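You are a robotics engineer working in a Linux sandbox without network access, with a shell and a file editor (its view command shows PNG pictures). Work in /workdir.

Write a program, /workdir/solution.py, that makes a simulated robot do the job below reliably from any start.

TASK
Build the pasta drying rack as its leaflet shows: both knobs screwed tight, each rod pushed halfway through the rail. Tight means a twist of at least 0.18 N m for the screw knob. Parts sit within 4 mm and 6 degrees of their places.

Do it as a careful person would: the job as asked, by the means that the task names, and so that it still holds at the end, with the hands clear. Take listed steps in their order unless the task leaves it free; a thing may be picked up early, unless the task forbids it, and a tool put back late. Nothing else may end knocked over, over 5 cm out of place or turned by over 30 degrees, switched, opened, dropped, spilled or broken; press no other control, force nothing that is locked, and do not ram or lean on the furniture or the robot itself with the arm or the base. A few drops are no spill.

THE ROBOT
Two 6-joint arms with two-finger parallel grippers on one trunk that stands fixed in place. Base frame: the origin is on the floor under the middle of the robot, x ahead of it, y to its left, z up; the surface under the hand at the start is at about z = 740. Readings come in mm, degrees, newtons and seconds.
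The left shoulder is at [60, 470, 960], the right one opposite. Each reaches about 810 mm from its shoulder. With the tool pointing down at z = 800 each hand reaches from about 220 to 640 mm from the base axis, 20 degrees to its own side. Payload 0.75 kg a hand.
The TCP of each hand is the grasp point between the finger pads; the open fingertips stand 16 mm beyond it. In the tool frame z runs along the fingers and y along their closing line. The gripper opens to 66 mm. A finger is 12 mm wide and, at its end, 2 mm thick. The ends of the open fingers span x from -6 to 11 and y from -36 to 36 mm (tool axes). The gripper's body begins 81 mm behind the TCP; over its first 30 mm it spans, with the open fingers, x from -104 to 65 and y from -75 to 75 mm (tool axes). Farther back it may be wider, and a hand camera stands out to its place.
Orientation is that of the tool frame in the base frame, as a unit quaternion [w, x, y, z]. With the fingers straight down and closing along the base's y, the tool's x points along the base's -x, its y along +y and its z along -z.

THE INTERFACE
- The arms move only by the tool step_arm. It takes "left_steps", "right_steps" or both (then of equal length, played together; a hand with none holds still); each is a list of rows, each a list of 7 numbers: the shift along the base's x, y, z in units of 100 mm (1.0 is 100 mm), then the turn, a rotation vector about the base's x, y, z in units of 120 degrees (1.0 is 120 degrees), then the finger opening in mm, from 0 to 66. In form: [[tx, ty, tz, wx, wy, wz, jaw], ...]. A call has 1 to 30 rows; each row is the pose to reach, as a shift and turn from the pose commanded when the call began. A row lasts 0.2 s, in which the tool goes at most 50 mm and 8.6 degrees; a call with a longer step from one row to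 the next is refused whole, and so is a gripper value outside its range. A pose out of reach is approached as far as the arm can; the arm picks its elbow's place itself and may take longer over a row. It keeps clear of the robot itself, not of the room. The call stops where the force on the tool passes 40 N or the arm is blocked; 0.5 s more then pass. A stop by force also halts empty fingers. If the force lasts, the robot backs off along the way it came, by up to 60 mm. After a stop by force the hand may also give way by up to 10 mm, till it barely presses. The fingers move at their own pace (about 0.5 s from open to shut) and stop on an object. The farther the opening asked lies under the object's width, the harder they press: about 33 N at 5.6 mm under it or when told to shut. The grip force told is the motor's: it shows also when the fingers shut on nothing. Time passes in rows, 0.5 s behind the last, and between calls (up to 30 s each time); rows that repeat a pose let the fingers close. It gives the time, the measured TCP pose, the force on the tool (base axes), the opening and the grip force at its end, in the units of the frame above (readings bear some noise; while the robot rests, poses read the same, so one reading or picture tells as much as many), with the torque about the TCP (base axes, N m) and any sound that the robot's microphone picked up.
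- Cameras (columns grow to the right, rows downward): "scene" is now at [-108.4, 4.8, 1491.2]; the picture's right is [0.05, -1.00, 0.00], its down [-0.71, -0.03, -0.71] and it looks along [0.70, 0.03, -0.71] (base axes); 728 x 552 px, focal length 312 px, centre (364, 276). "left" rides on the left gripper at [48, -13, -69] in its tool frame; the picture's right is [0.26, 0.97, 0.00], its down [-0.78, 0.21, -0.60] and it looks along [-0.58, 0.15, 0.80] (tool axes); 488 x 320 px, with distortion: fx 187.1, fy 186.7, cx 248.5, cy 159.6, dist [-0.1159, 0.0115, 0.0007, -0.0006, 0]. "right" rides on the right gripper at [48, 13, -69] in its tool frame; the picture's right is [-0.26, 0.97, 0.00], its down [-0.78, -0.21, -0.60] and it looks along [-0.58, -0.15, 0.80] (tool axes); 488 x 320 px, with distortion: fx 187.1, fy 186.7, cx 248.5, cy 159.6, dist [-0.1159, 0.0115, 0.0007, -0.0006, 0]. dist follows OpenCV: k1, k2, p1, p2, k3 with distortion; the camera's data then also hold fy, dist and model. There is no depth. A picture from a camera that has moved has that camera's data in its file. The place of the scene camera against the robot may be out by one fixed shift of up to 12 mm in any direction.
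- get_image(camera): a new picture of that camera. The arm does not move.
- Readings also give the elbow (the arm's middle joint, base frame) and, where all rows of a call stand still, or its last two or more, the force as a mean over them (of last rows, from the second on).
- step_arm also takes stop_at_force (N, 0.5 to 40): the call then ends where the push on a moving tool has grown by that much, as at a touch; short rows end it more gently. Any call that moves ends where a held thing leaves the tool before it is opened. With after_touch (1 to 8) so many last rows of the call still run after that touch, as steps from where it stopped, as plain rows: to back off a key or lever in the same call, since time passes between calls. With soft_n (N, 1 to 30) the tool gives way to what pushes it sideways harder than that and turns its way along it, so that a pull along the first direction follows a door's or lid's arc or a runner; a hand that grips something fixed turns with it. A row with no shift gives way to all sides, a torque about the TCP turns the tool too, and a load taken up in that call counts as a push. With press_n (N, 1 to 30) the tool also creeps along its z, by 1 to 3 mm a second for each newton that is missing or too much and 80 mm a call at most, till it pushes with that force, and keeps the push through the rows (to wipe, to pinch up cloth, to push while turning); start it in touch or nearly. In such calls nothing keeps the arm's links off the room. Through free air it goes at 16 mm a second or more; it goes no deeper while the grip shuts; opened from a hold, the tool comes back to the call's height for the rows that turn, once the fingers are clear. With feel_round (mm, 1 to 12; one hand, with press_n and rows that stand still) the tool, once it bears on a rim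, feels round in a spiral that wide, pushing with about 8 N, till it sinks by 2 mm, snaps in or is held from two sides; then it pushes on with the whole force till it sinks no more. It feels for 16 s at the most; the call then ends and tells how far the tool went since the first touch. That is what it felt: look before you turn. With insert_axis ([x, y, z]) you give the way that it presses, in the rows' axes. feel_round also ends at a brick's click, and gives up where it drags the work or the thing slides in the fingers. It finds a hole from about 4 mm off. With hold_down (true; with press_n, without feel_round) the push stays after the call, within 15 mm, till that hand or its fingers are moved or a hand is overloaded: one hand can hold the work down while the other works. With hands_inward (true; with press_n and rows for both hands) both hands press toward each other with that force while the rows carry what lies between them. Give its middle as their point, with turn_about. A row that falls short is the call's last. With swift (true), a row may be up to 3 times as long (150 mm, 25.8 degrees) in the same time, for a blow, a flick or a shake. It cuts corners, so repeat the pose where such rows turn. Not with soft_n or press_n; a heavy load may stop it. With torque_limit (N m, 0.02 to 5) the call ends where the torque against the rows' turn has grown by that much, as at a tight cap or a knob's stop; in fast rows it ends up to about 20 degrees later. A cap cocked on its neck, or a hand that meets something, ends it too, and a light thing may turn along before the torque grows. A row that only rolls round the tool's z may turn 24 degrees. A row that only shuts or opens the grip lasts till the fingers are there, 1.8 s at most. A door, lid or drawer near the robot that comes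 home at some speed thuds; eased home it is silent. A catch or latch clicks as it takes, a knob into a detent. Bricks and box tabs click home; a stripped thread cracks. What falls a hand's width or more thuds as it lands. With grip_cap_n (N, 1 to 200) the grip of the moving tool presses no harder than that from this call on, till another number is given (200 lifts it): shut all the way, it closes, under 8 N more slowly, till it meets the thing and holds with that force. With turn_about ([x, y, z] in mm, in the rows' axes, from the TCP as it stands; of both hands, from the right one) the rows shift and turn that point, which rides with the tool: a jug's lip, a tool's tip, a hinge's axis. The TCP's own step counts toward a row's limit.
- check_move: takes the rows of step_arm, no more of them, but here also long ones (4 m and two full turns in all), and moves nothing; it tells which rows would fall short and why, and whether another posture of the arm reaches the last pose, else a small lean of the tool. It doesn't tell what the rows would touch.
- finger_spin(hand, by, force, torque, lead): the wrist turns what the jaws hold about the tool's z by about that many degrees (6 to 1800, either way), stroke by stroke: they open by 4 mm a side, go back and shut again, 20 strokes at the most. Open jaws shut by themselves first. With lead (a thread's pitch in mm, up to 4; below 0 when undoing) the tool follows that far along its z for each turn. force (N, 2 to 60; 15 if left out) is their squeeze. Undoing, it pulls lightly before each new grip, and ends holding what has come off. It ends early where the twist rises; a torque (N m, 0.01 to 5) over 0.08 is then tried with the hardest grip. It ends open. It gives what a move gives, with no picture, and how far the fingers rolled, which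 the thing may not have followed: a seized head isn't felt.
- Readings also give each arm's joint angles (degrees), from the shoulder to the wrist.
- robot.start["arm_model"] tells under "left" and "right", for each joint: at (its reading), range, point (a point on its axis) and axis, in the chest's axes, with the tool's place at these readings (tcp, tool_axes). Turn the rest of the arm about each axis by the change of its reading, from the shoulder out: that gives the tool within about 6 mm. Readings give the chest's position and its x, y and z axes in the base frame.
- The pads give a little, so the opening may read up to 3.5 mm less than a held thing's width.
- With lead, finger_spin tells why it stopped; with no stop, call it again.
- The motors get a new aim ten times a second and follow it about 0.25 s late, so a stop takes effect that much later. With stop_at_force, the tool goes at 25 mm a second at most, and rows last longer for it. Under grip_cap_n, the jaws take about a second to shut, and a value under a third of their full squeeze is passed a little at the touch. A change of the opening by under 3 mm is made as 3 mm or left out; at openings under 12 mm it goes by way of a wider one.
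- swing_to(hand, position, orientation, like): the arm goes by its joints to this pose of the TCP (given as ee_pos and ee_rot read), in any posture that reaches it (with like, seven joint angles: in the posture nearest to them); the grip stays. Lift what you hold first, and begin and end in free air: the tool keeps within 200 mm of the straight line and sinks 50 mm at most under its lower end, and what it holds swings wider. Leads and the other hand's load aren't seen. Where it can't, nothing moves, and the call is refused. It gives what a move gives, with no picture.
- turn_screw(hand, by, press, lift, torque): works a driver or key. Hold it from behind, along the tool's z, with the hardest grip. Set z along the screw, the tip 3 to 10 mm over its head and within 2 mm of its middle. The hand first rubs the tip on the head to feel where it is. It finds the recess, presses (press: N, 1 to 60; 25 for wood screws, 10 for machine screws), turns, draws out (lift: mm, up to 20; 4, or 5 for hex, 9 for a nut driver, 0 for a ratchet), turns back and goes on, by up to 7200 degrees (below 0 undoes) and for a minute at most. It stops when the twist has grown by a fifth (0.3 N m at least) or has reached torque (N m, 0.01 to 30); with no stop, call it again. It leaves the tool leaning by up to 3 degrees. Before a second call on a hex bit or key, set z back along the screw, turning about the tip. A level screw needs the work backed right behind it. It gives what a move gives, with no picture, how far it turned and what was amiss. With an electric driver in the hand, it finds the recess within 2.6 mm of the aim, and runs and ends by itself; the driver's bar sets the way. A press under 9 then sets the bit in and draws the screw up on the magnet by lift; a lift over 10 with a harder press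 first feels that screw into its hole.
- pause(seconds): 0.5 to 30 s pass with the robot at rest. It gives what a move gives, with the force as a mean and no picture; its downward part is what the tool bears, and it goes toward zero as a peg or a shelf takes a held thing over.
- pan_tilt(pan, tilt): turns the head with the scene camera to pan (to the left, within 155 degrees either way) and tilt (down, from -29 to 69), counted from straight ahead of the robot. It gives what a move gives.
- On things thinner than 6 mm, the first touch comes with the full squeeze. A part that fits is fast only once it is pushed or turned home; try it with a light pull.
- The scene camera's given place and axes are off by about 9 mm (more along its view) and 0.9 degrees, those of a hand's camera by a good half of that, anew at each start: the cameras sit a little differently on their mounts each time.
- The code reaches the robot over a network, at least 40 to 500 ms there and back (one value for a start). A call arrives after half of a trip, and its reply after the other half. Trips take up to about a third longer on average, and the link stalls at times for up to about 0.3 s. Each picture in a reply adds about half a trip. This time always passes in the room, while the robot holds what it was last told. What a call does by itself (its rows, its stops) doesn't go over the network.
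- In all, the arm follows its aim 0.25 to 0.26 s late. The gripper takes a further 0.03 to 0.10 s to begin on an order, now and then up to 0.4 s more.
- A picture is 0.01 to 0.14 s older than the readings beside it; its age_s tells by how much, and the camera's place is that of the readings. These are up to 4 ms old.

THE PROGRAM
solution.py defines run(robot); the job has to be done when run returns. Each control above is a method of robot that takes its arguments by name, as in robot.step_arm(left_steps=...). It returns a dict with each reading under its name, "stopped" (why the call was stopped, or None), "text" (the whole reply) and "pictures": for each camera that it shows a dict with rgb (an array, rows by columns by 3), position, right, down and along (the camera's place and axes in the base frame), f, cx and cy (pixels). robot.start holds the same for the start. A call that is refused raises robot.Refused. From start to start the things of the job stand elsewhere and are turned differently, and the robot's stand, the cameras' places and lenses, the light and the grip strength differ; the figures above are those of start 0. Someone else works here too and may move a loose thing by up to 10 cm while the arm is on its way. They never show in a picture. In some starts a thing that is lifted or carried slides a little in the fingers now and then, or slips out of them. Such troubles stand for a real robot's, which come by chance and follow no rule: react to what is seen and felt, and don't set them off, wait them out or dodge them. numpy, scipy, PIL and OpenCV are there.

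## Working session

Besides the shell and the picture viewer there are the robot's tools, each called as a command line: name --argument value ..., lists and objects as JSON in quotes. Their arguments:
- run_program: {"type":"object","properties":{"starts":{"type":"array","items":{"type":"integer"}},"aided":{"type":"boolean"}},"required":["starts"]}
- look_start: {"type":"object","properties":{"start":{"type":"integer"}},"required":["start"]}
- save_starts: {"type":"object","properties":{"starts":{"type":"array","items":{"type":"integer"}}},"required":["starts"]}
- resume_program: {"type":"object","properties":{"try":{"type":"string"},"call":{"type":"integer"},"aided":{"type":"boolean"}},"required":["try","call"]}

Start 0 reads:
time: 0.0
left_ee_pos: [424.0, 422.4, 1045.1]
left_ee_rot: [-0.005, 0.001, 1.0, 0.001]
left_wrist_force: [0.1, 0.4, -0.5]
left_wrist_torque: [0.01, -0.01, 0.01]
left_gripper_width: 66.1
left_finger_force: 0.1
left_joint angles: [7.5, 1.9, 0.0, 90.5, -0.1, 88.3, 7.4]
left_elbow: [129.1, 461.0, 1257.9]
right_ee_pos: [384.9, -626.6, 942.0]
right_ee_rot: [-0.016, 0.0, 1.0, 0.007]
right_wrist_force: [-0.4, 0.9, 0.0]
right_wrist_torque: [0.01, 0.02, 0.0]
right_gripper_width: 66.1
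right_finger_force: 0.0
right_joint angles: [-25.7, 5.8, 0.0, 105.9, -0.1, 70.4, -25.6]
right_elbow: [141.0, -509.0, 1252.2]
chest position: [-0.0, -0.0, 960.0]
chest axes: [[1.0, 0.0, 0.0], [0.0, 1.0, 0.0], [0.0, 0.0, 1.0]]
head pan, tilt: [2.8, 45.1]
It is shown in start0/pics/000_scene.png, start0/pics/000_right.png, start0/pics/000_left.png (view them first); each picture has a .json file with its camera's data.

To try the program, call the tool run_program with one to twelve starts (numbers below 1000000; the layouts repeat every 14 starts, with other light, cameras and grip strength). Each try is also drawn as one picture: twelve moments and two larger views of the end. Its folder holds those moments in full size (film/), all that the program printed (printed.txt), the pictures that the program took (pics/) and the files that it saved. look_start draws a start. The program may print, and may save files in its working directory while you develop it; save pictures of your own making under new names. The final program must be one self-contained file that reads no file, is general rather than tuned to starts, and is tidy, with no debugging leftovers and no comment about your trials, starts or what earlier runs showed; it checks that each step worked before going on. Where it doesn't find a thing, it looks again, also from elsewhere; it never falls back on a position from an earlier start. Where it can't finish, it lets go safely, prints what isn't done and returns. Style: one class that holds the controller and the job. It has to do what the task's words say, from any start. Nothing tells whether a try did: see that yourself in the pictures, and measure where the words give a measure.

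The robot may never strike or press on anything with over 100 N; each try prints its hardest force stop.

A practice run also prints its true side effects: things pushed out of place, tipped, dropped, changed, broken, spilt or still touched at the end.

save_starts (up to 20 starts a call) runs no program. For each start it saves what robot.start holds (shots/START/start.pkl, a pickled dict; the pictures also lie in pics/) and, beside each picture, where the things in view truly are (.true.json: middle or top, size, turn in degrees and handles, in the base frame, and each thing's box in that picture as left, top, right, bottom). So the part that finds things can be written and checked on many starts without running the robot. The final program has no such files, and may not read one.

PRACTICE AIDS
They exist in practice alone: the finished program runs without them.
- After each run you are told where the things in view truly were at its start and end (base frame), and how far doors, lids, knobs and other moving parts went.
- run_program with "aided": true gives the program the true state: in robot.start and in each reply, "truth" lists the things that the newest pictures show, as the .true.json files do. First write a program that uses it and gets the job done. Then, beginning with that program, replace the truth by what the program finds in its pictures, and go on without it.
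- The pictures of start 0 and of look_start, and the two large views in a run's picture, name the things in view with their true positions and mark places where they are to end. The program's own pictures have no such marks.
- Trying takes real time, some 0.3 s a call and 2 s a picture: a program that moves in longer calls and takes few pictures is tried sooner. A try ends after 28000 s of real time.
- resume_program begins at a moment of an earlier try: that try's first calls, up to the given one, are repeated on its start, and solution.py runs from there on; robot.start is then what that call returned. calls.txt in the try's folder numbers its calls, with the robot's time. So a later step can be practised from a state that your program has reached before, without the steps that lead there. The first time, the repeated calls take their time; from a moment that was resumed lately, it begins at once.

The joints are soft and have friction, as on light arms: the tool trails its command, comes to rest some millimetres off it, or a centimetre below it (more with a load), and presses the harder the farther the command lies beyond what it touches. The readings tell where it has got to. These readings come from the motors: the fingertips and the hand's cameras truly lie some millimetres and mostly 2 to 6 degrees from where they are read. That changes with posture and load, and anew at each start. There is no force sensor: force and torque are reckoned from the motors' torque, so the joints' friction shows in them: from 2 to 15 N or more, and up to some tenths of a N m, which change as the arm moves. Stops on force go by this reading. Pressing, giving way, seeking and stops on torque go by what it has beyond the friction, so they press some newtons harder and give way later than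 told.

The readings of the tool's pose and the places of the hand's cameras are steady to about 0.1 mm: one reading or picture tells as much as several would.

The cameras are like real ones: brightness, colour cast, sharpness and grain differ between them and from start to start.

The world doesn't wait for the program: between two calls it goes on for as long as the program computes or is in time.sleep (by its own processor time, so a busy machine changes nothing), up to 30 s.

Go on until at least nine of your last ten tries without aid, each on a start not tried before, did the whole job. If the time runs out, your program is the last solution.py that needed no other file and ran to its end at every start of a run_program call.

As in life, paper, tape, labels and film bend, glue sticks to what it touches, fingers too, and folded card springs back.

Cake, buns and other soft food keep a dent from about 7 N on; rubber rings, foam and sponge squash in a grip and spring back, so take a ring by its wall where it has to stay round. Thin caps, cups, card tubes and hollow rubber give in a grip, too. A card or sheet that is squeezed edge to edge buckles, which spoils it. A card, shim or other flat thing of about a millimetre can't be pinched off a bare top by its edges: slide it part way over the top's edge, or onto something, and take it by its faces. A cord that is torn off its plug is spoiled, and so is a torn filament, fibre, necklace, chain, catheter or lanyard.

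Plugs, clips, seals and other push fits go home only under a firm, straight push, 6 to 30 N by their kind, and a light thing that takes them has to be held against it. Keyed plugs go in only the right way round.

```bash
cd /workdir; ls -laR . | head -50; cat start0/pics/*.json; nproc; python3 -V; python3 -c "import cv2, scipy, numpy; print(cv2.__version__, scipy.__version__, numpy.__version__)"
```

```text
.:
total 16
drwxr-xr-x  4 agent agent 4096 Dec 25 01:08 .
drwxr-xr-x 22 root  root  4096 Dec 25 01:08 ..
drwxr-xr-x  2 agent agent 4096 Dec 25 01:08 pics
drwxr-xr-x  3 agent agent 4096 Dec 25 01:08 start0

./pics:
total 8
drwxr-xr-x 2 agent agent 4096 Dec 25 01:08 .
drwxr-xr-x 4 agent agent 4096 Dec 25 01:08 ..

./start0:
total 12
drwxr-xr-x 3 agent agent 4096 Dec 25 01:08 .
drwxr-xr-x 4 agent agent 4096 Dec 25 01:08 ..
drwxr-xr-x 2 agent agent 4096 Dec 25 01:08 pics

./start0/pics:
total 1016
drwxr-xr-x 2 agent agent   4096 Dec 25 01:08 .
drwxr-xr-x 3 agent agent   4096 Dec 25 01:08 ..
-rw-r--r-- 1 agent agent    274 Jan  1  1970 000_left.json
-rw-r--r-- 1 agent agent 234400 Jan  1  1970 000_left.png
-rw-r--r-- 1 agent agent    275 Jan  1  1970 000_right.json
-rw-r--r-- 1 agent agent 219613 Jan  1  1970 000_right.png
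-rw-r--r-- 1 agent agent    194 Jan  1  1970 000_scene.json
-rw-r--r-- 1 agent agent 560776 Jan  1  1970 000_scene.png
{"position": [376.7, 409.4, 1115.1], "right": [-0.2537, 0.9673, 0.0054], "down": [0.782, 0.2018, 0.5897], "along": [0.5694, 0.1538, -0.8075], "f": 187.1, "cx": 248.5, "cy": 159.6, "fy": 186.7, "dist": [-0.1159, 0.0115, 0.0007, -0.0006, 0], "model": "radial", "age_s": 0.025}{"position": [339.2, -615.6, 1012.0], "right": [0.2579, 0.9661, 0.0057], "down": [0.7943, -0.2153, 0.5681], "along": [0.55, -0.1421, -0.8229], "f": 187.1, "cx": 248.5, "cy": 159.6, "fy": 186.7, "dist": [-0.1159, 0.0115, 0.0007, -0.0006, 0], "model": "radial", "age_s": 0.027}{"position": [-108.4, 4.8, 1491.2], "right": [0.0487, -0.9988, 0.0], "down": [-0.708, -0.0345, -0.7054], "along": [0.7046, 0.0344, -0.7088], "f": 312.2, "cx": 364.0, "cy": 276.0, "age_s": 0.047}2
Python 3.13.15
4.12.0 1.16.1 2.3.5
```

View /workdir/start0/pics/000_scene.png

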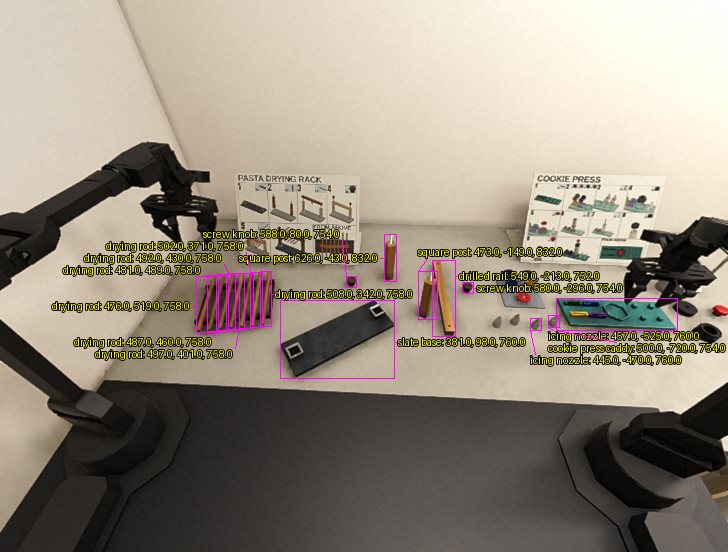

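View /workdir/start0/pics/000_right.png

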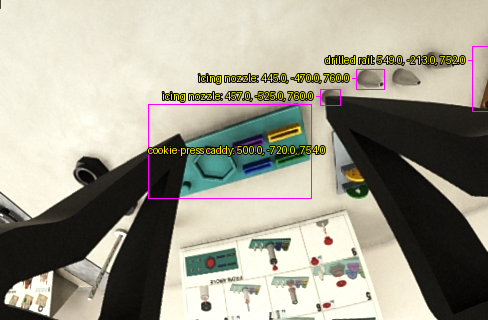

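View /workdir/start0/pics/000_left.png

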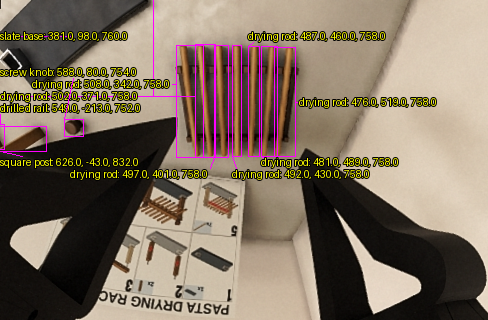

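save_starts --starts '[0,1,2,3,4,5,6,7,8,9,10,11,12,13]'

```text
shots/0: start.pkl, pics/000_scene.true.json, pics/000_right.true.json, pics/000_left.true.json
shots/1: start.pkl, pics/000_scene.true.json, pics/000_right.true.json, pics/000_left.true.json
shots/2: start.pkl, pics/000_scene.true.json, pics/000_right.true.json, pics/000_left.true.json
shots/3: start.pkl, pics/000_scene.true.json, pics/000_right.true.json, pics/000_left.true.json
shots/4: start.pkl, pics/000_scene.true.json, pics/000_right.true.json, pics/000_left.true.json
shots/5: start.pkl, pics/000_scene.true.json, pics/000_right.true.json, pics/000_left.true.json
shots/6: start.pkl, pics/000_scene.true.json, pics/000_right.true.json, pics/000_left.true.json
shots/7: start.pkl, pics/000_scene.true.json, pics/000_right.true.json, pics/000_left.true.json
shots/8: start.pkl, pics/000_scene.true.json, pics/000_right.true.json, pics/000_left.true.json
shots/9: start.pkl, pics/000_scene.true.json, pics/000_right.true.json, pics/000_left.true.json
shots/10: start.pkl, pics/000_scene.true.json, pics/000_right.true.json, pics/000_left.true.json
shots/11: start.pkl, pics/000_scene.true.json, pics/000_right.true.json, pics/000_left.true.json
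shots/12: start.pkl, pics/000_scene.true.json, pics/000_right.true.json, pics/000_left.true.json
shots/13: start.pkl, pics/000_scene.true.json, pics/000_right.true.json, pics/000_left.true.json
```

look_start --start 1

```text
time: 0.0
left_ee_pos: [346.1, 234.5, 1049.8]
left_ee_rot: [-0.004, 0.0, 1.0, 0.003]
left_wrist_force: [0.7, 0.6, 0.7]
left_wrist_torque: [0.03, 0.03, -0.03]
left_gripper_width: 65.9
left_finger_force: 0.0
left_joint angles: [39.4, 2.5, 0.0, 88.9, 0.0, 89.1, 39.4]
left_elbow: [116.1, 424.1, 1256.9]
right_ee_pos: [349.3, -58.6, 1023.1]
right_ee_rot: [-0.003, -0.001, 1.0, -0.006]
right_wrist_force: [0.2, -1.6, 0.4]
right_wrist_torque: [0.05, 0.01, 0.02]
right_gripper_width: 65.9
right_finger_force: 0.0
right_joint angles: [54.9, 31.7, 0.0, 50.9, -0.1, 98.3, 54.7]
right_elbow: [180.0, -299.9, 1184.0]
chest position: [-0.1, 0.1, 959.9]
chest axes: [[1.0, 0.0004, 0.0], [-0.0004, 1.0, 0.0], [0.0, 0.0, 1.0]]
head pan, tilt: [5.8, 50.2]
pictures: runs/002_start1/pics/000_scene.png, runs/002_start1/pics/000_right.png, runs/002_start1/pics/000_left.png
```

```bash
cd /workdir; ls shots/0 shots/0/pics; cat shots/0/pics/000_scene.true.json; echo; python3 -c "
import pickle
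d=pickle.load(open('shots/0/start.pkl','rb'))
for k,v in d.items():
    if k=='pictures':
        for c,p in v.items(): print(c,{a:(b if a!='rgb' else b.shape) for a,b in p.items()})
    else: print(k,repr(v))
"
```

```text
shots/0:
pics
start.pkl

shots/0/pics:
000_left.json
000_left.png
000_left.true.json
000_right.json
000_right.png
000_right.true.json
000_scene.json
000_scene.png
000_scene.true.json
{"time_s": 0.0, "things": [{"name": "slate base", "centre": [381.0, 98.0, 760.0], "size": [310.0, 110.0, 40.0], "yaw": 124.0, "tilt": 0, "foot_top_z": [740.0, 780.0], "box": [280, 300, 394, 378]}, {"name": "square post", "centre": [473.0, -149.0, 832.0], "size": [26.0, 26.0, 185.0], "yaw": -120.0, "tilt": 0, "foot_top_z": [740.0, 925.0], "box": [418, 271, 437, 319]}, {"name": "square post", "centre": [626.0, -43.0, 832.0], "size": [26.0, 26.0, 185.0], "yaw": -69.0, "tilt": 0, "foot_top_z": [740.0, 925.0], "box": [384, 234, 396, 281]}, {"name": "drilled rail", "centre": [549.0, -213.0, 752.0], "size": [296.0, 26.0, 24.0], "yaw": -179.0, "tilt": 0, "foot_top_z": [740.0, 764.0], "box": [432, 260, 455, 336]}, {"name": "drying rod", "centre": [476.0, 519.0, 758.0], "size": [12.0, 12.0, 220.0], "yaw": -80.0, "tilt": 90, "foot_top_z": [750.0, 765.0], "box": [196, 276, 216, 332]}, {"name": "drying rod", "centre": [481.0, 489.0, 758.0], "size": [12.0, 12.0, 220.0], "yaw": -80.0, "tilt": 90, "foot_top_z": [750.0, 765.0], "box": [207, 275, 226, 331]}, {"name": "drying rod", "centre": [487.0, 460.0, 758.0], "size": [12.0, 12.0, 220.0], "yaw": -80.0, "tilt": 90, "foot_top_z": [750.0, 765.0], "box": [218, 274, 235, 330]}, {"name": "drying rod", "centre": [492.0, 430.0, 758.0], "size": [12.0, 12.0, 220.0], "yaw": -80.0, "tilt": 90, "foot_top_z": [750.0, 765.0], "box": [228, 273, 244, 329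]}, {"name": "drying rod", "centre": [497.0, 401.0, 758.0], "size": [12.0, 12.0, 220.0], "yaw": -80.0, "tilt": 90, "foot_top_z": [750.0, 765.0], "box": [239, 273, 253, 328]}, {"name": "drying rod", "centre": [502.0, 371.0, 758.0], "size": [12.0, 12.0, 220.0], "yaw": -80.0, "tilt": 90, "foot_top_z": [750.0, 765.0], "box": [250, 272, 262, 327]}, {"name": "drying rod", "centre": [508.0, 342.0, 758.0], "size": [12.0, 12.0, 220.0], "yaw": -80.0, "tilt": 90, "foot_top_z": [750.0, 765.0], "box": [260, 271, 271, 326]}, {"name": "screw knob", "centre": [580.0, -296.0, 754.0], "size": [32.0, 32.0, 28.0], "yaw": -12.0, "tilt": 0, "foot_top_z": [740.0, 768.0], "box": [462, 282, 473, 293]}, {"name": "screw knob", "centre": [588.0, 80.0, 754.0], "size": [32.0, 32.0, 28.0], "yaw": 60.0, "tilt": 0, "foot_top_z": [740.0, 768.0], "box": [346, 276, 356, 287]}, {"name": "icing nozzle", "centre": [457.0, -525.0, 760.0], "size": [22.0, 22.0, 40.0], "yaw": -90.0, "tilt": 0, "foot_top_z": [740.0, 780.0], "box": [548, 315, 559, 327]}, {"name": "cookie press caddy", "centre": [500.0, -720.0, 754.0], "size": [300.0, 100.0, 28.0], "yaw": -90.0, "tilt": 0, "foot_top_z": [740.0, 768.0], "box": [556, 298, 677, 330]}, {"name": "icing nozzle", "centre": [445.0, -470.0, 760.0], "size": [22.0, 22.0, 40.0], "yaw": -90.0, "tilt": 0, "foot_top_z": [740.0, 780.0], "box": [530, 318, 541, 330]}]}
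stopped None
text 'time: 0.0\nleft_ee_pos: [424.0, 422.4, 1045.1]\nleft_ee_rot: [-0.005, 0.001, 1.0, 0.001]\nleft_wrist_force: [0.1, 0.4, -0.5]\nleft_wrist_torque: [0.01, -0.01, 0.01]\nleft_gripper_width: 66.1\nleft_finger_force: 0.1\nleft_joint angles: [7.5, 1.9, 0.0, 90.5, -0.1, 88.3, 7.4]\nleft_elbow: [129.1, 461.0, 1257.9]\nright_ee_pos: [384.9, -626.6, 942.0]\nright_ee_rot: [-0.016, 0.0, 1.0, 0.007]\nright_wrist_force: [-0.4, 0.9, 0.0]\nright_wrist_torque: [0.01, 0.02, 0.0]\nright_gripper_width: 66.1\nright_finger_force: 0.0\nright_joint angles: [-25.7, 5.8, 0.0, 105.9, -0.1, 70.4, -25.6]\nright_elbow: [141.0, -509.0, 1252.2]\nchest position: [-0.0, -0.0, 960.0]\nchest axes: [[1.0, 0.0, 0.0], [0.0, 1.0, 0.0], [0.0, 0.0, 1.0]]\nhead pan, tilt: [2.8, 45.1]'
time 0.0
left_ee_pos [424.0, 422.4, 1045.1]
left_ee_rot [-0.005, 0.001, 1.0, 0.001]
left_wrist_force [0.1, 0.4, -0.5]
left_wrist_torque [0.01, -0.01, 0.01]
left_gripper_width 66.1
left_finger_force 0.1
left_joint angles [7.5, 1.9, 0.0, 90.5, -0.1, 88.3, 7.4]
left_elbow [129.1, 461.0, 1257.9]
right_ee_pos [384.9, -626.6, 942.0]
right_ee_rot [-0.016, 0.0, 1.0, 0.007]
right_wrist_force [-0.4, 0.9, 0.0]
right_wrist_torque [0.01, 0.02, 0.0]
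right_gripper_width 66.1
right_finger_force 0.0
right_joint angles [-25.7, 5.8, 0.0, 105.9, -0.1, 70.4, -25.6]
right_elbow [141.0, -509.0, 1252.2]
chest position [-0.0, -0.0, 960.0]
chest axes [[1.0, 0.0, 0.0], [0.0, 1.0, 0.0], [0.0, 0.0, 1.0]]
head pan, tilt [2.8, 45.1]
scene {'position': array([-108.4,    4.8, 1491.2]), 'right': array([ 0.0487, -0.9988,  0.    ]), 'down': array([-0.708 , -0.0345, -0.7054]), 'along': array([ 0.7046,  0.0344, -0.7088]), 'f': 312.2, 'cx': 364.0, 'cy': 276.0, 'age_s': 0.047, 'rgb': (552, 728, 3)}
right {'position': array([ 339.2, -615.6, 1012. ]), 'right': array([0.2579, 0.9661, 0.0057]), 'down': array([ 0.7943, -0.2153,  0.5681]), 'along': array([ 0.55  , -0.1421, -0.8229]), 'f': 187.1, 'cx': 248.5, 'cy': 159.6, 'fy': 186.7, 'dist': array([-0.1159,  0.0115,  0.0007, -0.0006,  0.    ]), 'model': 'radial', 'age_s': 0.027, 'rgb': (320, 488, 3)}
left {'position': array([ 376.7,  409.4, 1115.1]), 'right': array([-0.2537,  0.9673,  0.0054]), 'down': array([0.782 , 0.2018, 0.5897]), 'along': array([ 0.5694,  0.1538, -0.8075]), 'f': 187.1, 'cx': 248.5, 'cy': 159.6, 'fy': 186.7, 'dist': array([-0.1159,  0.0115,  0.0007, -0.0006,  0.    ]), 'model': 'radial', 'age_s': 0.025, 'rgb': (320, 488, 3)}
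arm_model {'left': {'at': [7.5, 1.94, 0.0, 90.5, -0.06, 88.26, 7.37], 'range': [[-175.0, 175.0], [-104.0, 70.0], [0.0, 0.0], [2.0, 178.0], [-175.0, 175.0], [-105.0, 126.0], [-175.0, 175.0]], 'point': [[60.0, 470.0, -48.1], [60.0, 470.0, 0.0], [60.0, 470.0, 0.0], [129.1, 460.9, 297.8], [327.2, 434.8, 289.3], [426.2, 421.8, 285.0], [425.0, 422.0, 180.3]], 'axis': [[0.0, 0.0, -1.0], [0.1306, 0.9914, 0.0], [0.0, 0.0, 0.0], [0.1306, 0.9914, 0.0], [-0.9905, 0.1304, 0.0426], [0.1306, 0.9914, 0.001], [0.0119, -0.0026, 0.9999]], 'slides': [False, False, False, False, False, False, False], 'tcp': [423.9, 422.3, 85.3], 'tool_axes': [[-0.9999, 0.0015, 0.0112], [0.0016, 1.0, 0.0026], [-0.0112, 0.0026, -0.9999]]}, 'right': {'at': [-25.66, 5.79, 0.0, 105.94, -0.13, 70.42, -25.62], 'range': [[-175.0, 175.0], [-104.0, 70.0], [0.0, 0.0], [2.0, 178.0], [-175.0, 175.0], [-105.0, 126.0], [-175.0, 175.0]], 'point': [[60.0, -470.0, -48.0], [60.0, -470.0, 0.0], [60.0, -470.0, 0.0], [140.7, -508.8, 292.5], [308.2, -589.2, 218.4], [391.9, -629.4, 181.4], [388.2, -628.0, 76.7]], 'axis': [[0.0, 0.0, 1.0], [0.433, 0.9014, 0.0], [0.0, 0.0, 0.0], [0.433, 0.9014, 0.0], [0.8373, -0.4023, -0.3702], [0.4323, 0.9017, -0.0022], [-0.0348, 0.0143, -0.9993]], 'slides': [False, False, False, False, False, False, False], 'tcp': [385.0, -626.6, -18.2], 'tool_axes': [[-0.9994, 0.0005, 0.034], [0.001, 0.9999, 0.0142], [-0.034, 0.0143, -0.9993]]}}
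```

View /workdir/runs/002_start1/pics/000_scene.png

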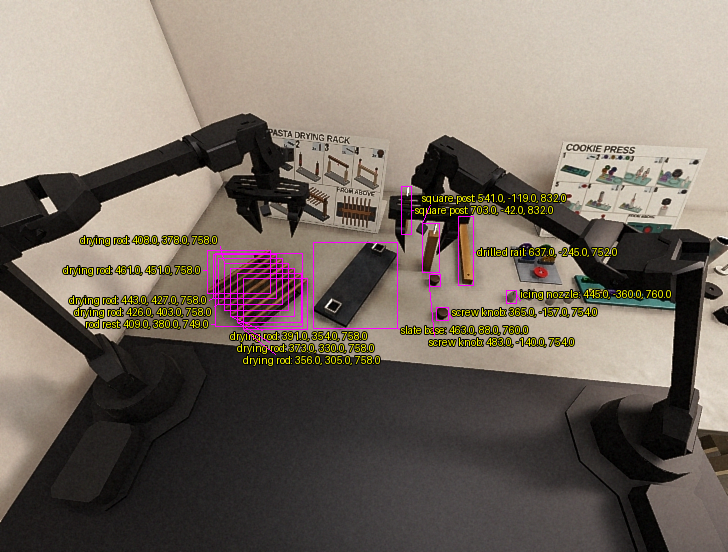

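```bash
cd /workdir; mkdir -p dev; cat > dev/tab.py <<'E'
import json,pickle,glob
for s in range(14):
    d=pickle.load(open(f'shots/{s}/start.pkl','rb'))
    print('==',s,'L',d['left_ee_pos'],'R',d['right_ee_pos'],'head',d['head pan, tilt'], 'cam',d['scene']['position'] if 'scene' in d else d['pictures']['scene']['position'])
    seen=set()
    for c in ['scene','left','right']:
        for t in json.load(open(f'shots/{s}/pics/000_{c}.true.json'))['things']:
            k=(t['name'],tuple(t['centre']))
            if k in seen: continue
            seen.add(k)
            print('  ',t['name'],t['centre'],t['size'],t['yaw'],t['tilt'],{a:b for a,b in t.items() if a not in('name','centre','size','yaw','tilt','box','foot_top_z')} or '')
E
python3 dev/tab.py; python3 -c "
from PIL import Image
ims=[Image.open(f'shots/{s}/pics/000_scene.png').crop((100,100,700,420)) for s in range(14)]
for k in range(2):
    W=Image.new('RGB',(1800,960))
    for i,im in enumerate(ims[k*7:k*7+7]): W.paste(im,((i%3)*600,(i//3)*320))
    W.save(f'dev/all{k}.png')
"
```

```text
== 0 L [424.0, 422.4, 1045.1] R [384.9, -626.6, 942.0] head [2.8, 45.1] cam [-108.4    4.8 1491.2]
   slate base [381.0, 98.0, 760.0] [310.0, 110.0, 40.0] 124.0 0 
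   square post [473.0, -149.0, 832.0] [26.0, 26.0, 185.0] -120.0 0 
   square post [626.0, -43.0, 832.0] [26.0, 26.0, 185.0] -69.0 0 
   drilled rail [549.0, -213.0, 752.0] [296.0, 26.0, 24.0] -179.0 0 
   drying rod [476.0, 519.0, 758.0] [12.0, 12.0, 220.0] -80.0 90 
   drying rod [481.0, 489.0, 758.0] [12.0, 12.0, 220.0] -80.0 90 
   drying rod [487.0, 460.0, 758.0] [12.0, 12.0, 220.0] -80.0 90 
   drying rod [492.0, 430.0, 758.0] [12.0, 12.0, 220.0] -80.0 90 
   drying rod [497.0, 401.0, 758.0] [12.0, 12.0, 220.0] -80.0 90 
   drying rod [502.0, 371.0, 758.0] [12.0, 12.0, 220.0] -80.0 90 
   drying rod [508.0, 342.0, 758.0] [12.0, 12.0, 220.0] -80.0 90 
   screw knob [580.0, -296.0, 754.0] [32.0, 32.0, 28.0] -12.0 0 
   screw knob [588.0, 80.0, 754.0] [32.0, 32.0, 28.0] 60.0 0 
   icing nozzle [457.0, -525.0, 760.0] [22.0, 22.0, 40.0] -90.0 0 
   cookie press caddy [500.0, -720.0, 754.0] [300.0, 100.0, 28.0] -90.0 0 
   icing nozzle [445.0, -470.0, 760.0] [22.0, 22.0, 40.0] -90.0 0 
== 1 L [346.1, 234.5, 1049.8] R [349.3, -58.6, 1023.1] head [5.8, 50.2] cam [-114.8    9.2 1482.8]
   slate base [463.0, 88.0, 760.0] [310.0, 110.0, 40.0] 156.0 0 
   square post [703.0, -42.0, 832.0] [26.0, 26.0, 185.0] -110.0 0 
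   square post [541.0, -119.0, 832.0] [26.0, 26.0, 185.0] -89.0 0 
   drilled rail [637.0, -245.0, 752.0] [296.0, 26.0, 24.0] 178.0 0 
   drying rod [461.0, 451.0, 758.0] [12.0, 12.0, 220.0] -126.0 90 
   drying rod [443.0, 427.0, 758.0] [12.0, 12.0, 220.0] -126.0 90 
   drying rod [426.0, 403.0, 758.0] [12.0, 12.0, 220.0] -126.0 90 
   drying rod [408.0, 378.0, 758.0] [12.0, 12.0, 220.0] -126.0 90 
   drying rod [391.0, 354.0, 758.0] [12.0, 12.0, 220.0] -126.0 90 
   drying rod [373.0, 330.0, 758.0] [12.0, 12.0, 220.0] -126.0 90 
   drying rod [356.0, 305.0, 758.0] [12.0, 12.0, 220.0] -126.0 90 
   screw knob [365.0, -157.0, 754.0] [32.0, 32.0, 28.0] 149.0 0 
   screw knob [483.0, -140.0, 754.0] [32.0, 32.0, 28.0] 166.0 0 
   rod rest [409.0, 380.0, 749.0] [220.0, 152.0, 18.0] -126.0 0 
   icing nozzle [445.0, -360.0, 760.0] [22.0, 22.0, 40.0] -90.0 0 
== 2 L [328.0, 134.4, 999.3] R [328.6, -132.2, 1030.0] head [11.1, 50.5] cam [-116.4   17.8 1482.4]
   slate base [473.0, -69.0, 760.0] [310.0, 110.0, 40.0] 176.0 0 
   square post [579.0, -178.0, 832.0] [26.0, 26.0, 185.0] -87.0 0 
   square post [698.0, -142.0, 832.0] [26.0, 26.0, 185.0] -91.0 0 
   drilled rail [671.0, -256.0, 752.0] [296.0, 26.0, 24.0] -4.0 0 
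   drying rod [383.0, 453.0, 758.0] [12.0, 12.0, 220.0] -71.0 90 
   drying rod [393.0, 425.0, 758.0] [12.0, 12.0, 220.0] -71.0 90 
   drying rod [402.0, 397.0, 758.0] [12.0, 12.0, 220.0] -71.0 90 
   drying rod [412.0, 368.0, 758.0] [12.0, 12.0, 220.0] -71.0 90 
   drying rod [421.0, 340.0, 758.0] [12.0, 12.0, 220.0] -71.0 90 
   drying rod [431.0, 311.0, 758.0] [12.0, 12.0, 220.0] -71.0 90 
   drying rod [441.0, 283.0, 758.0] [12.0, 12.0, 220.0] -71.0 90 
   screw knob [424.0, 46.0, 754.0] [32.0, 32.0, 28.0] 103.0 0 
   screw knob [324.0, -195.0, 754.0] [32.0, 32.0, 28.0] -35.0 0 
   rod rest [411.0, 370.0, 749.0] [220.0, 152.0, 18.0] -71.0 0 
   icing nozzle [445.0, -410.0, 760.0] [22.0, 22.0, 40.0] -90.0 0 
   icing nozzle [457.0, -465.0, 760.0] [22.0, 22.0, 40.0] -90.0 0 
== 3 L [345.3, 236.7, 1077.9] R [350.3, -55.0, 983.8] head [4.9, 42.9] cam [-106.3    8.5 1495.2]
   slate base [562.0, 112.0, 760.0] [310.0, 110.0, 40.0] -3.0 0 
   square post [575.0, -182.0, 832.0] [26.0, 26.0, 185.0] -95.0 0 
   square post [673.0, -115.0, 832.0] [26.0, 26.0, 185.0] -114.0 0 
   drilled rail [666.0, -366.0, 752.0] [296.0, 26.0, 24.0] -29.0 0 
   drying rod [520.0, 418.0, 758.0] [12.0, 12.0, 220.0] -54.0 90 
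   drying rod [538.0, 394.0, 758.0] [12.0, 12.0, 220.0] -54.0 90 
   drying rod [556.0, 370.0, 758.0] [12.0, 12.0, 220.0] -54.0 90 
   drying rod [574.0, 346.0, 758.0] [12.0, 12.0, 220.0] -54.0 90 
   drying rod [591.0, 322.0, 758.0] [12.0, 12.0, 220.0] -54.0 90 
   drying rod [609.0, 298.0, 758.0] [12.0, 12.0, 220.0] -54.0 90 
   drying rod [627.0, 274.0, 758.0] [12.0, 12.0, 220.0] -54.0 90 
   screw knob [440.0, -116.0, 754.0] [32.0, 32.0, 28.0] -142.0 0 
   screw knob [386.0, -11.0, 754.0] [32.0, 32.0, 28.0] 37.0 0 
   rod rest [573.0, 347.0, 749.0] [220.0, 152.0, 18.0] -54.0 0 
== 4 L [376.2, 324.7, 982.9] R [375.8, -650.4, 1034.8] head [9.5, 52.5] cam [-118.5   14.8 1479.2]
   slate base [429.0, 209.0, 760.0] [310.0, 110.0, 40.0] 179.0 0 
   square post [554.0, -115.0, 832.0] [26.0, 26.0, 185.0] -128.0 0 
   square post [723.0, -77.0, 832.0] [26.0, 26.0, 185.0] -102.0 0 
   drilled rail [644.0, -297.0, 752.0] [296.0, 26.0, 24.0] -164.0 0 
   drying rod [480.0, 490.0, 758.0] [12.0, 12.0, 220.0] -87.0 90 
   drying rod [481.0, 460.0, 758.0] [12.0, 12.0, 220.0] -87.0 90 
   drying rod [483.0, 430.0, 758.0] [12.0, 12.0, 220.0] -87.0 90 
   drying rod [485.0, 400.0, 758.0] [12.0, 12.0, 220.0] -87.0 90 
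   drying rod [487.0, 370.0, 758.0] [12.0, 12.0, 220.0] -87.0 90 
   drying rod [488.0, 340.0, 758.0] [12.0, 12.0, 220.0] -87.0 90 
   drying rod [490.0, 310.0, 758.0] [12.0, 12.0, 220.0] -87.0 90 
   screw knob [333.0, -202.0, 754.0] [32.0, 32.0, 28.0] -53.0 0 
   screw knob [616.0, -168.0, 754.0] [32.0, 32.0, 28.0] -70.0 0 
   rod rest [485.0, 402.0, 749.0] [220.0, 152.0, 18.0] -87.0 0 
   icing nozzle [457.0, -525.0, 760.0] [22.0, 22.0, 40.0] -90.0 0 
   cookie press caddy [500.0, -720.0, 754.0] [300.0, 100.0, 28.0] -90.0 0 
== 5 L [330.2, 129.4, 985.7] R [381.1, -171.6, 999.5] head [-9.9, 56.7] cam [-124.3  -14.3 1472.8]
   slate base [554.0, -66.0, 760.0] [310.0, 110.0, 40.0] -16.0 0 
   square post [641.0, -197.0, 832.0] [26.0, 26.0, 185.0] -88.0 0 
   square post [711.0, -238.0, 832.0] [26.0, 26.0, 185.0] -82.0 0 
   drilled rail [585.0, -329.0, 752.0] [296.0, 26.0, 24.0] -174.0 0 
   drying rod [469.0, 290.0, 758.0] [12.0, 12.0, 220.0] -72.0 90 
   drying rod [478.0, 261.0, 758.0] [12.0, 12.0, 220.0] -72.0 90 
   drying rod [488.0, 233.0, 758.0] [12.0, 12.0, 220.0] -72.0 90 
   drying rod [497.0, 204.0, 758.0] [12.0, 12.0, 220.0] -72.0 90 
   drying rod [507.0, 176.0, 758.0] [12.0, 12.0, 220.0] -72.0 90 
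   drying rod [516.0, 147.0, 758.0] [12.0, 12.0, 220.0] -72.0 90 
   drying rod [526.0, 119.0, 758.0] [12.0, 12.0, 220.0] -72.0 90 
   screw knob [484.0, -210.0, 754.0] [32.0, 32.0, 28.0] -160.0 0 
   screw knob [588.0, -233.0, 754.0] [32.0, 32.0, 28.0] -52.0 0 
   rod rest [497.0, 206.0, 749.0] [220.0, 152.0, 18.0] -72.0 0 
   icing nozzle [495.0, -460.0, 760.0] [22.0, 22.0, 40.0] -90.0 0 
   icing nozzle [507.0, -515.0, 760.0] [22.0, 22.0, 40.0] -90.0 0 
== 6 L [406.9, 388.4, 988.8] R [346.3, -73.8, 1005.7] head [7.3, 39.1] cam [-103.    13.4 1501.9]
   slate base [455.0, 109.0, 760.0] [310.0, 110.0, 40.0] -87.0 0 
   square post [559.0, -82.0, 832.0] [26.0, 26.0, 185.0] -119.0 0 
   square post [729.0, -121.0, 832.0] [26.0, 26.0, 185.0] -108.0 0 
   drilled rail [626.0, -276.0, 752.0] [296.0, 26.0, 24.0] 27.0 0 
   drying rod [547.0, 533.0, 758.0] [12.0, 12.0, 220.0] -105.0 90 
   drying rod [540.0, 504.0, 758.0] [12.0, 12.0, 220.0] -105.0 90 
   drying rod [532.0, 475.0, 758.0] [12.0, 12.0, 220.0] -105.0 90 
   drying rod [524.0, 446.0, 758.0] [12.0, 12.0, 220.0] -105.0 90 
   drying rod [516.0, 417.0, 758.0] [12.0, 12.0, 220.0] -105.0 90 
   drying rod [508.0, 388.0, 758.0] [12.0, 12.0, 220.0] -105.0 90 
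   drying rod [501.0, 359.0, 758.0] [12.0, 12.0, 220.0] -105.0 90 
   screw knob [561.0, 189.0, 754.0] [32.0, 32.0, 28.0] 20.0 0 
   screw knob [616.0, 121.0, 754.0] [32.0, 32.0, 28.0] 145.0 0 
   rod rest [524.0, 447.0, 749.0] [220.0, 152.0, 18.0] -105.0 0 
   icing nozzle [445.0, -360.0, 760.0] [22.0, 22.0, 40.0] -90.0 0 
   pasta rack leaflet [812.0, 326.0, 873.0] [420.0, 193.0, 265.0] -92.0 0 
== 7 L [295.9, 414.7, 1047.3] R [353.3, 18.2, 953.6] head [13.9, 50.1] cam [-116.9   22.3 1483. ]
   slate base [374.0, 171.0, 760.0] [310.0, 110.0, 40.0] -93.0 0 
   square post [483.0, -61.0, 832.0] [26.0, 26.0, 185.0] -120.0 0 
   square post [713.0, 98.0, 832.0] [26.0, 26.0, 185.0] -83.0 0 
   drilled rail [447.0, -162.0, 752.0] [296.0, 26.0, 24.0] -11.0 0 
   drying rod [477.0, 555.0, 758.0] [12.0, 12.0, 220.0] -87.0 90 
   drying rod [478.0, 525.0, 758.0] [12.0, 12.0, 220.0] -87.0 90 
   drying rod [479.0, 495.0, 758.0] [12.0, 12.0, 220.0] -87.0 90 
   drying rod [481.0, 465.0, 758.0] [12.0, 12.0, 220.0] -87.0 90 
   drying rod [482.0, 435.0, 758.0] [12.0, 12.0, 220.0] -87.0 90 
   drying rod [483.0, 405.0, 758.0] [12.0, 12.0, 220.0] -87.0 90 
   drying rod [485.0, 375.0, 758.0] [12.0, 12.0, 220.0] -87.0 90 
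   screw knob [500.0, 34.0, 754.0] [32.0, 32.0, 28.0] -113.0 0 
   screw knob [507.0, 263.0, 754.0] [32.0, 32.0, 28.0] 32.0 0 
   icing nozzle [445.0, -260.0, 760.0] [22.0, 22.0, 40.0] -90.0 0 
   rod rest [480.0, 467.0, 749.0] [220.0, 152.0, 18.0] -87.0 0 
   icing nozzle [457.0, -315.0, 760.0] [22.0, 22.0, 40.0] -90.0 0 
== 8 L [347.7, 233.1, 1058.2] R [342.4, -90.0, 1020.3] head [-1.4, 46.0] cam [-109.4   -2.4 1489.8]
   slate base [608.0, 33.0, 760.0] [310.0, 110.0, 40.0] -60.0 0 
   square post [527.0, -194.0, 832.0] [26.0, 26.0, 185.0] -123.0 0 
   square post [662.0, -240.0, 832.0] [26.0, 26.0, 185.0] -123.0 0 
   drilled rail [553.0, -326.0, 752.0] [296.0, 26.0, 24.0] 6.0 0 
   drying rod [525.0, 429.0, 758.0] [12.0, 12.0, 220.0] -126.0 90 
   drying rod [508.0, 405.0, 758.0] [12.0, 12.0, 220.0] -126.0 90 
   drying rod [490.0, 381.0, 758.0] [12.0, 12.0, 220.0] -126.0 90 
   drying rod [472.0, 357.0, 758.0] [12.0, 12.0, 220.0] -126.0 90 
   drying rod [454.0, 333.0, 758.0] [12.0, 12.0, 220.0] -126.0 90 
   drying rod [437.0, 308.0, 758.0] [12.0, 12.0, 220.0] -126.0 90 
   drying rod [419.0, 284.0, 758.0] [12.0, 12.0, 220.0] -126.0 90 
   screw knob [404.0, -95.0, 754.0] [32.0, 32.0, 28.0] -109.0 0 
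   screw knob [392.0, -1.0, 754.0] [32.0, 32.0, 28.0] 119.0 0 
   rod rest [473.0, 358.0, 749.0] [220.0, 152.0, 18.0] -126.0 0 
   icing nozzle [495.0, -410.0, 760.0] [22.0, 22.0, 40.0] -90.0 0 
== 9 L [415.9, 328.5, 1032.0] R [282.4, -64.8, 1063.9] head [8.7, 46.9] cam [-111.5   14.6 1488.2]
   slate base [449.0, 97.0, 760.0] [310.0, 110.0, 40.0] 97.0 0 
   square post [642.0, -37.0, 832.0] [26.0, 26.0, 185.0] -100.0 0 
   square post [701.0, -69.0, 832.0] [26.0, 26.0, 185.0] -90.0 0 
   drilled rail [521.0, -214.0, 752.0] [296.0, 26.0, 24.0] -1.0 0 
   drying rod [509.0, 488.0, 758.0] [12.0, 12.0, 220.0] -92.0 90 
   drying rod [508.0, 458.0, 758.0] [12.0, 12.0, 220.0] -92.0 90 
   drying rod [507.0, 428.0, 758.0] [12.0, 12.0, 220.0] -92.0 90 
   drying rod [505.0, 398.0, 758.0] [12.0, 12.0, 220.0] -92.0 90 
   drying rod [504.0, 368.0, 758.0] [12.0, 12.0, 220.0] -92.0 90 
   drying rod [503.0, 338.0, 758.0] [12.0, 12.0, 220.0] -92.0 90 
   drying rod [502.0, 308.0, 758.0] [12.0, 12.0, 220.0] -92.0 90 
   screw knob [518.0, -335.0, 754.0] [32.0, 32.0, 28.0] 143.0 0 
   screw knob [617.0, -114.0, 754.0] [32.0, 32.0, 28.0] 43.0 0 
   rod rest [505.0, 399.0, 749.0] [220.0, 152.0, 18.0] -92.0 0 
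   pasta rack leaflet [795.0, 325.0, 873.0] [420.0, 193.0, 265.0] -88.0 0 
== 10 L [357.0, 218.4, 1024.2] R [342.6, -89.8, 1024.2] head [10.6, 55.0] cam [-122.1   15.9 1475.4]
   slate base [553.0, 3.0, 760.0] [310.0, 110.0, 40.0] 180.0 0 
   square post [449.0, -108.0, 832.0] [26.0, 26.0, 185.0] -113.0 0 
   square post [710.0, -131.0, 832.0] [26.0, 26.0, 185.0] -124.0 0 
   drilled rail [587.0, -253.0, 752.0] [296.0, 26.0, 24.0] 176.0 0 
   drying rod [415.0, 514.0, 758.0] [12.0, 12.0, 220.0] -78.0 90 
   drying rod [422.0, 485.0, 758.0] [12.0, 12.0, 220.0] -78.0 90 
   drying rod [428.0, 456.0, 758.0] [12.0, 12.0, 220.0] -78.0 90 
   drying rod [434.0, 426.0, 758.0] [12.0, 12.0, 220.0] -78.0 90 
   drying rod [440.0, 397.0, 758.0] [12.0, 12.0, 220.0] -78.0 90 
   drying rod [446.0, 368.0, 758.0] [12.0, 12.0, 220.0] -78.0 90 
   drying rod [453.0, 338.0, 758.0] [12.0, 12.0, 220.0] -78.0 90 
   screw knob [298.0, -79.0, 754.0] [32.0, 32.0, 28.0] -176.0 0 
   screw knob [569.0, 145.0, 754.0] [32.0, 32.0, 28.0] -148.0 0 
   rod rest [434.0, 428.0, 749.0] [220.0, 152.0, 18.0] -78.0 0 
   icing nozzle [445.0, -360.0, 760.0] [22.0, 22.0, 40.0] -90.0 0 
   icing nozzle [457.0, -415.0, 760.0] [22.0, 22.0, 40.0] -90.0 0 
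== 11 L [455.2, 296.9, 1000.6] R [284.3, -58.0, 1079.8] head [11.8, 47.6] cam [-113.1   19.5 1487.1]
   slate base [474.0, 68.0, 760.0] [310.0, 110.0, 40.0] 121.0 0 
   square post [547.0, -131.0, 832.0] [26.0, 26.0, 185.0] -87.0 0 
   square post [653.0, -128.0, 832.0] [26.0, 26.0, 185.0] -62.0 0 
   drilled rail [493.0, -279.0, 752.0] [296.0, 26.0, 24.0] -5.0 0 
   drying rod [473.0, 473.0, 758.0] [12.0, 12.0, 220.0] -65.0 90 
   drying rod [486.0, 445.0, 758.0] [12.0, 12.0, 220.0] -65.0 90 
   drying rod [499.0, 418.0, 758.0] [12.0, 12.0, 220.0] -65.0 90 
   drying rod [511.0, 391.0, 758.0] [12.0, 12.0, 220.0] -65.0 90 
   drying rod [524.0, 364.0, 758.0] [12.0, 12.0, 220.0] -65.0 90 
   drying rod [536.0, 336.0, 758.0] [12.0, 12.0, 220.0] -65.0 90 
   drying rod [549.0, 309.0, 758.0] [12.0, 12.0, 220.0] -65.0 90 
   screw knob [431.0, -163.0, 754.0] [32.0, 32.0, 28.0] 126.0 0 
   screw knob [626.0, -186.0, 754.0] [32.0, 32.0, 28.0] 5.0 0 
   rod rest [510.0, 392.0, 749.0] [220.0, 152.0, 18.0] -65.0 0 
   pasta rack leaflet [804.0, 262.0, 873.0] [420.0, 193.0, 265.0] -84.0 0 
== 12 L [334.7, 116.7, 1047.6] R [362.9, -208.5, 1018.9] head [-2.8, 53.1] cam [-118.2   -4.4 1478.1]
   slate base [486.0, -13.0, 760.0] [310.0, 110.0, 40.0] 30.0 0 
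   square post [489.0, -200.0, 832.0] [26.0, 26.0, 185.0] -82.0 0 
   square post [655.0, -230.0, 832.0] [26.0, 26.0, 185.0] -125.0 0 
   drilled rail [590.0, -289.0, 752.0] [296.0, 26.0, 24.0] 4.0 0 
   drying rod [412.0, 409.0, 758.0] [12.0, 12.0, 220.0] -81.0 90 
   drying rod [417.0, 380.0, 758.0] [12.0, 12.0, 220.0] -81.0 90 
   drying rod [422.0, 350.0, 758.0] [12.0, 12.0, 220.0] -81.0 90 
   drying rod [426.0, 320.0, 758.0] [12.0, 12.0, 220.0] -81.0 90 
   drying rod [431.0, 291.0, 758.0] [12.0, 12.0, 220.0] -81.0 90 
   drying rod [436.0, 261.0, 758.0] [12.0, 12.0, 220.0] -81.0 90 
   drying rod [441.0, 232.0, 758.0] [12.0, 12.0, 220.0] -81.0 90 
   screw knob [590.0, -424.0, 754.0] [32.0, 32.0, 28.0] 156.0 0 
   screw knob [455.0, -355.0, 754.0] [32.0, 32.0, 28.0] 161.0 0 
   rod rest [426.0, 322.0, 749.0] [220.0, 152.0, 18.0] -81.0 0 
   icing nozzle [445.0, -460.0, 760.0] [22.0, 22.0, 40.0] -90.0 0 
   icing nozzle [457.0, -515.0, 760.0] [22.0, 22.0, 40.0] -90.0 0 
== 13 L [321.4, 149.1, 1055.4] R [395.0, -137.1, 975.5] head [-0.4, 48.9] cam [-1.1270e+02 -6.0000e-01  1.4849e+03]
   slate base [598.0, 16.0, 760.0] [310.0, 110.0, 40.0] -90.0 0 
   square post [511.0, -246.0, 832.0] [26.0, 26.0, 185.0] -53.0 0 
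   square post [744.0, -167.0, 832.0] [26.0, 26.0, 185.0] -119.0 0 
   drilled rail [718.0, -315.0, 752.0] [296.0, 26.0, 24.0] -2.0 0 
   drying rod [525.0, 429.0, 758.0] [12.0, 12.0, 220.0] -92.0 90 
   drying rod [524.0, 399.0, 758.0] [12.0, 12.0, 220.0] -92.0 90 
   drying rod [523.0, 369.0, 758.0] [12.0, 12.0, 220.0] -92.0 90 
   drying rod [522.0, 339.0, 758.0] [12.0, 12.0, 220.0] -92.0 90 
   drying rod [521.0, 309.0, 758.0] [12.0, 12.0, 220.0] -92.0 90 
   drying rod [520.0, 279.0, 758.0] [12.0, 12.0, 220.0] -92.0 90 
   drying rod [519.0, 249.0, 758.0] [12.0, 12.0, 220.0] -92.0 90 
   screw knob [426.0, 47.0, 754.0] [32.0, 32.0, 28.0] 58.0 0 
   screw knob [313.0, -178.0, 754.0] [32.0, 32.0, 28.0] -102.0 0 
   icing nozzle [495.0, -460.0, 760.0] [22.0, 22.0, 40.0] -90.0 0 
   rod rest [522.0, 341.0, 749.0] [220.0, 152.0, 18.0] -92.0 0 
```

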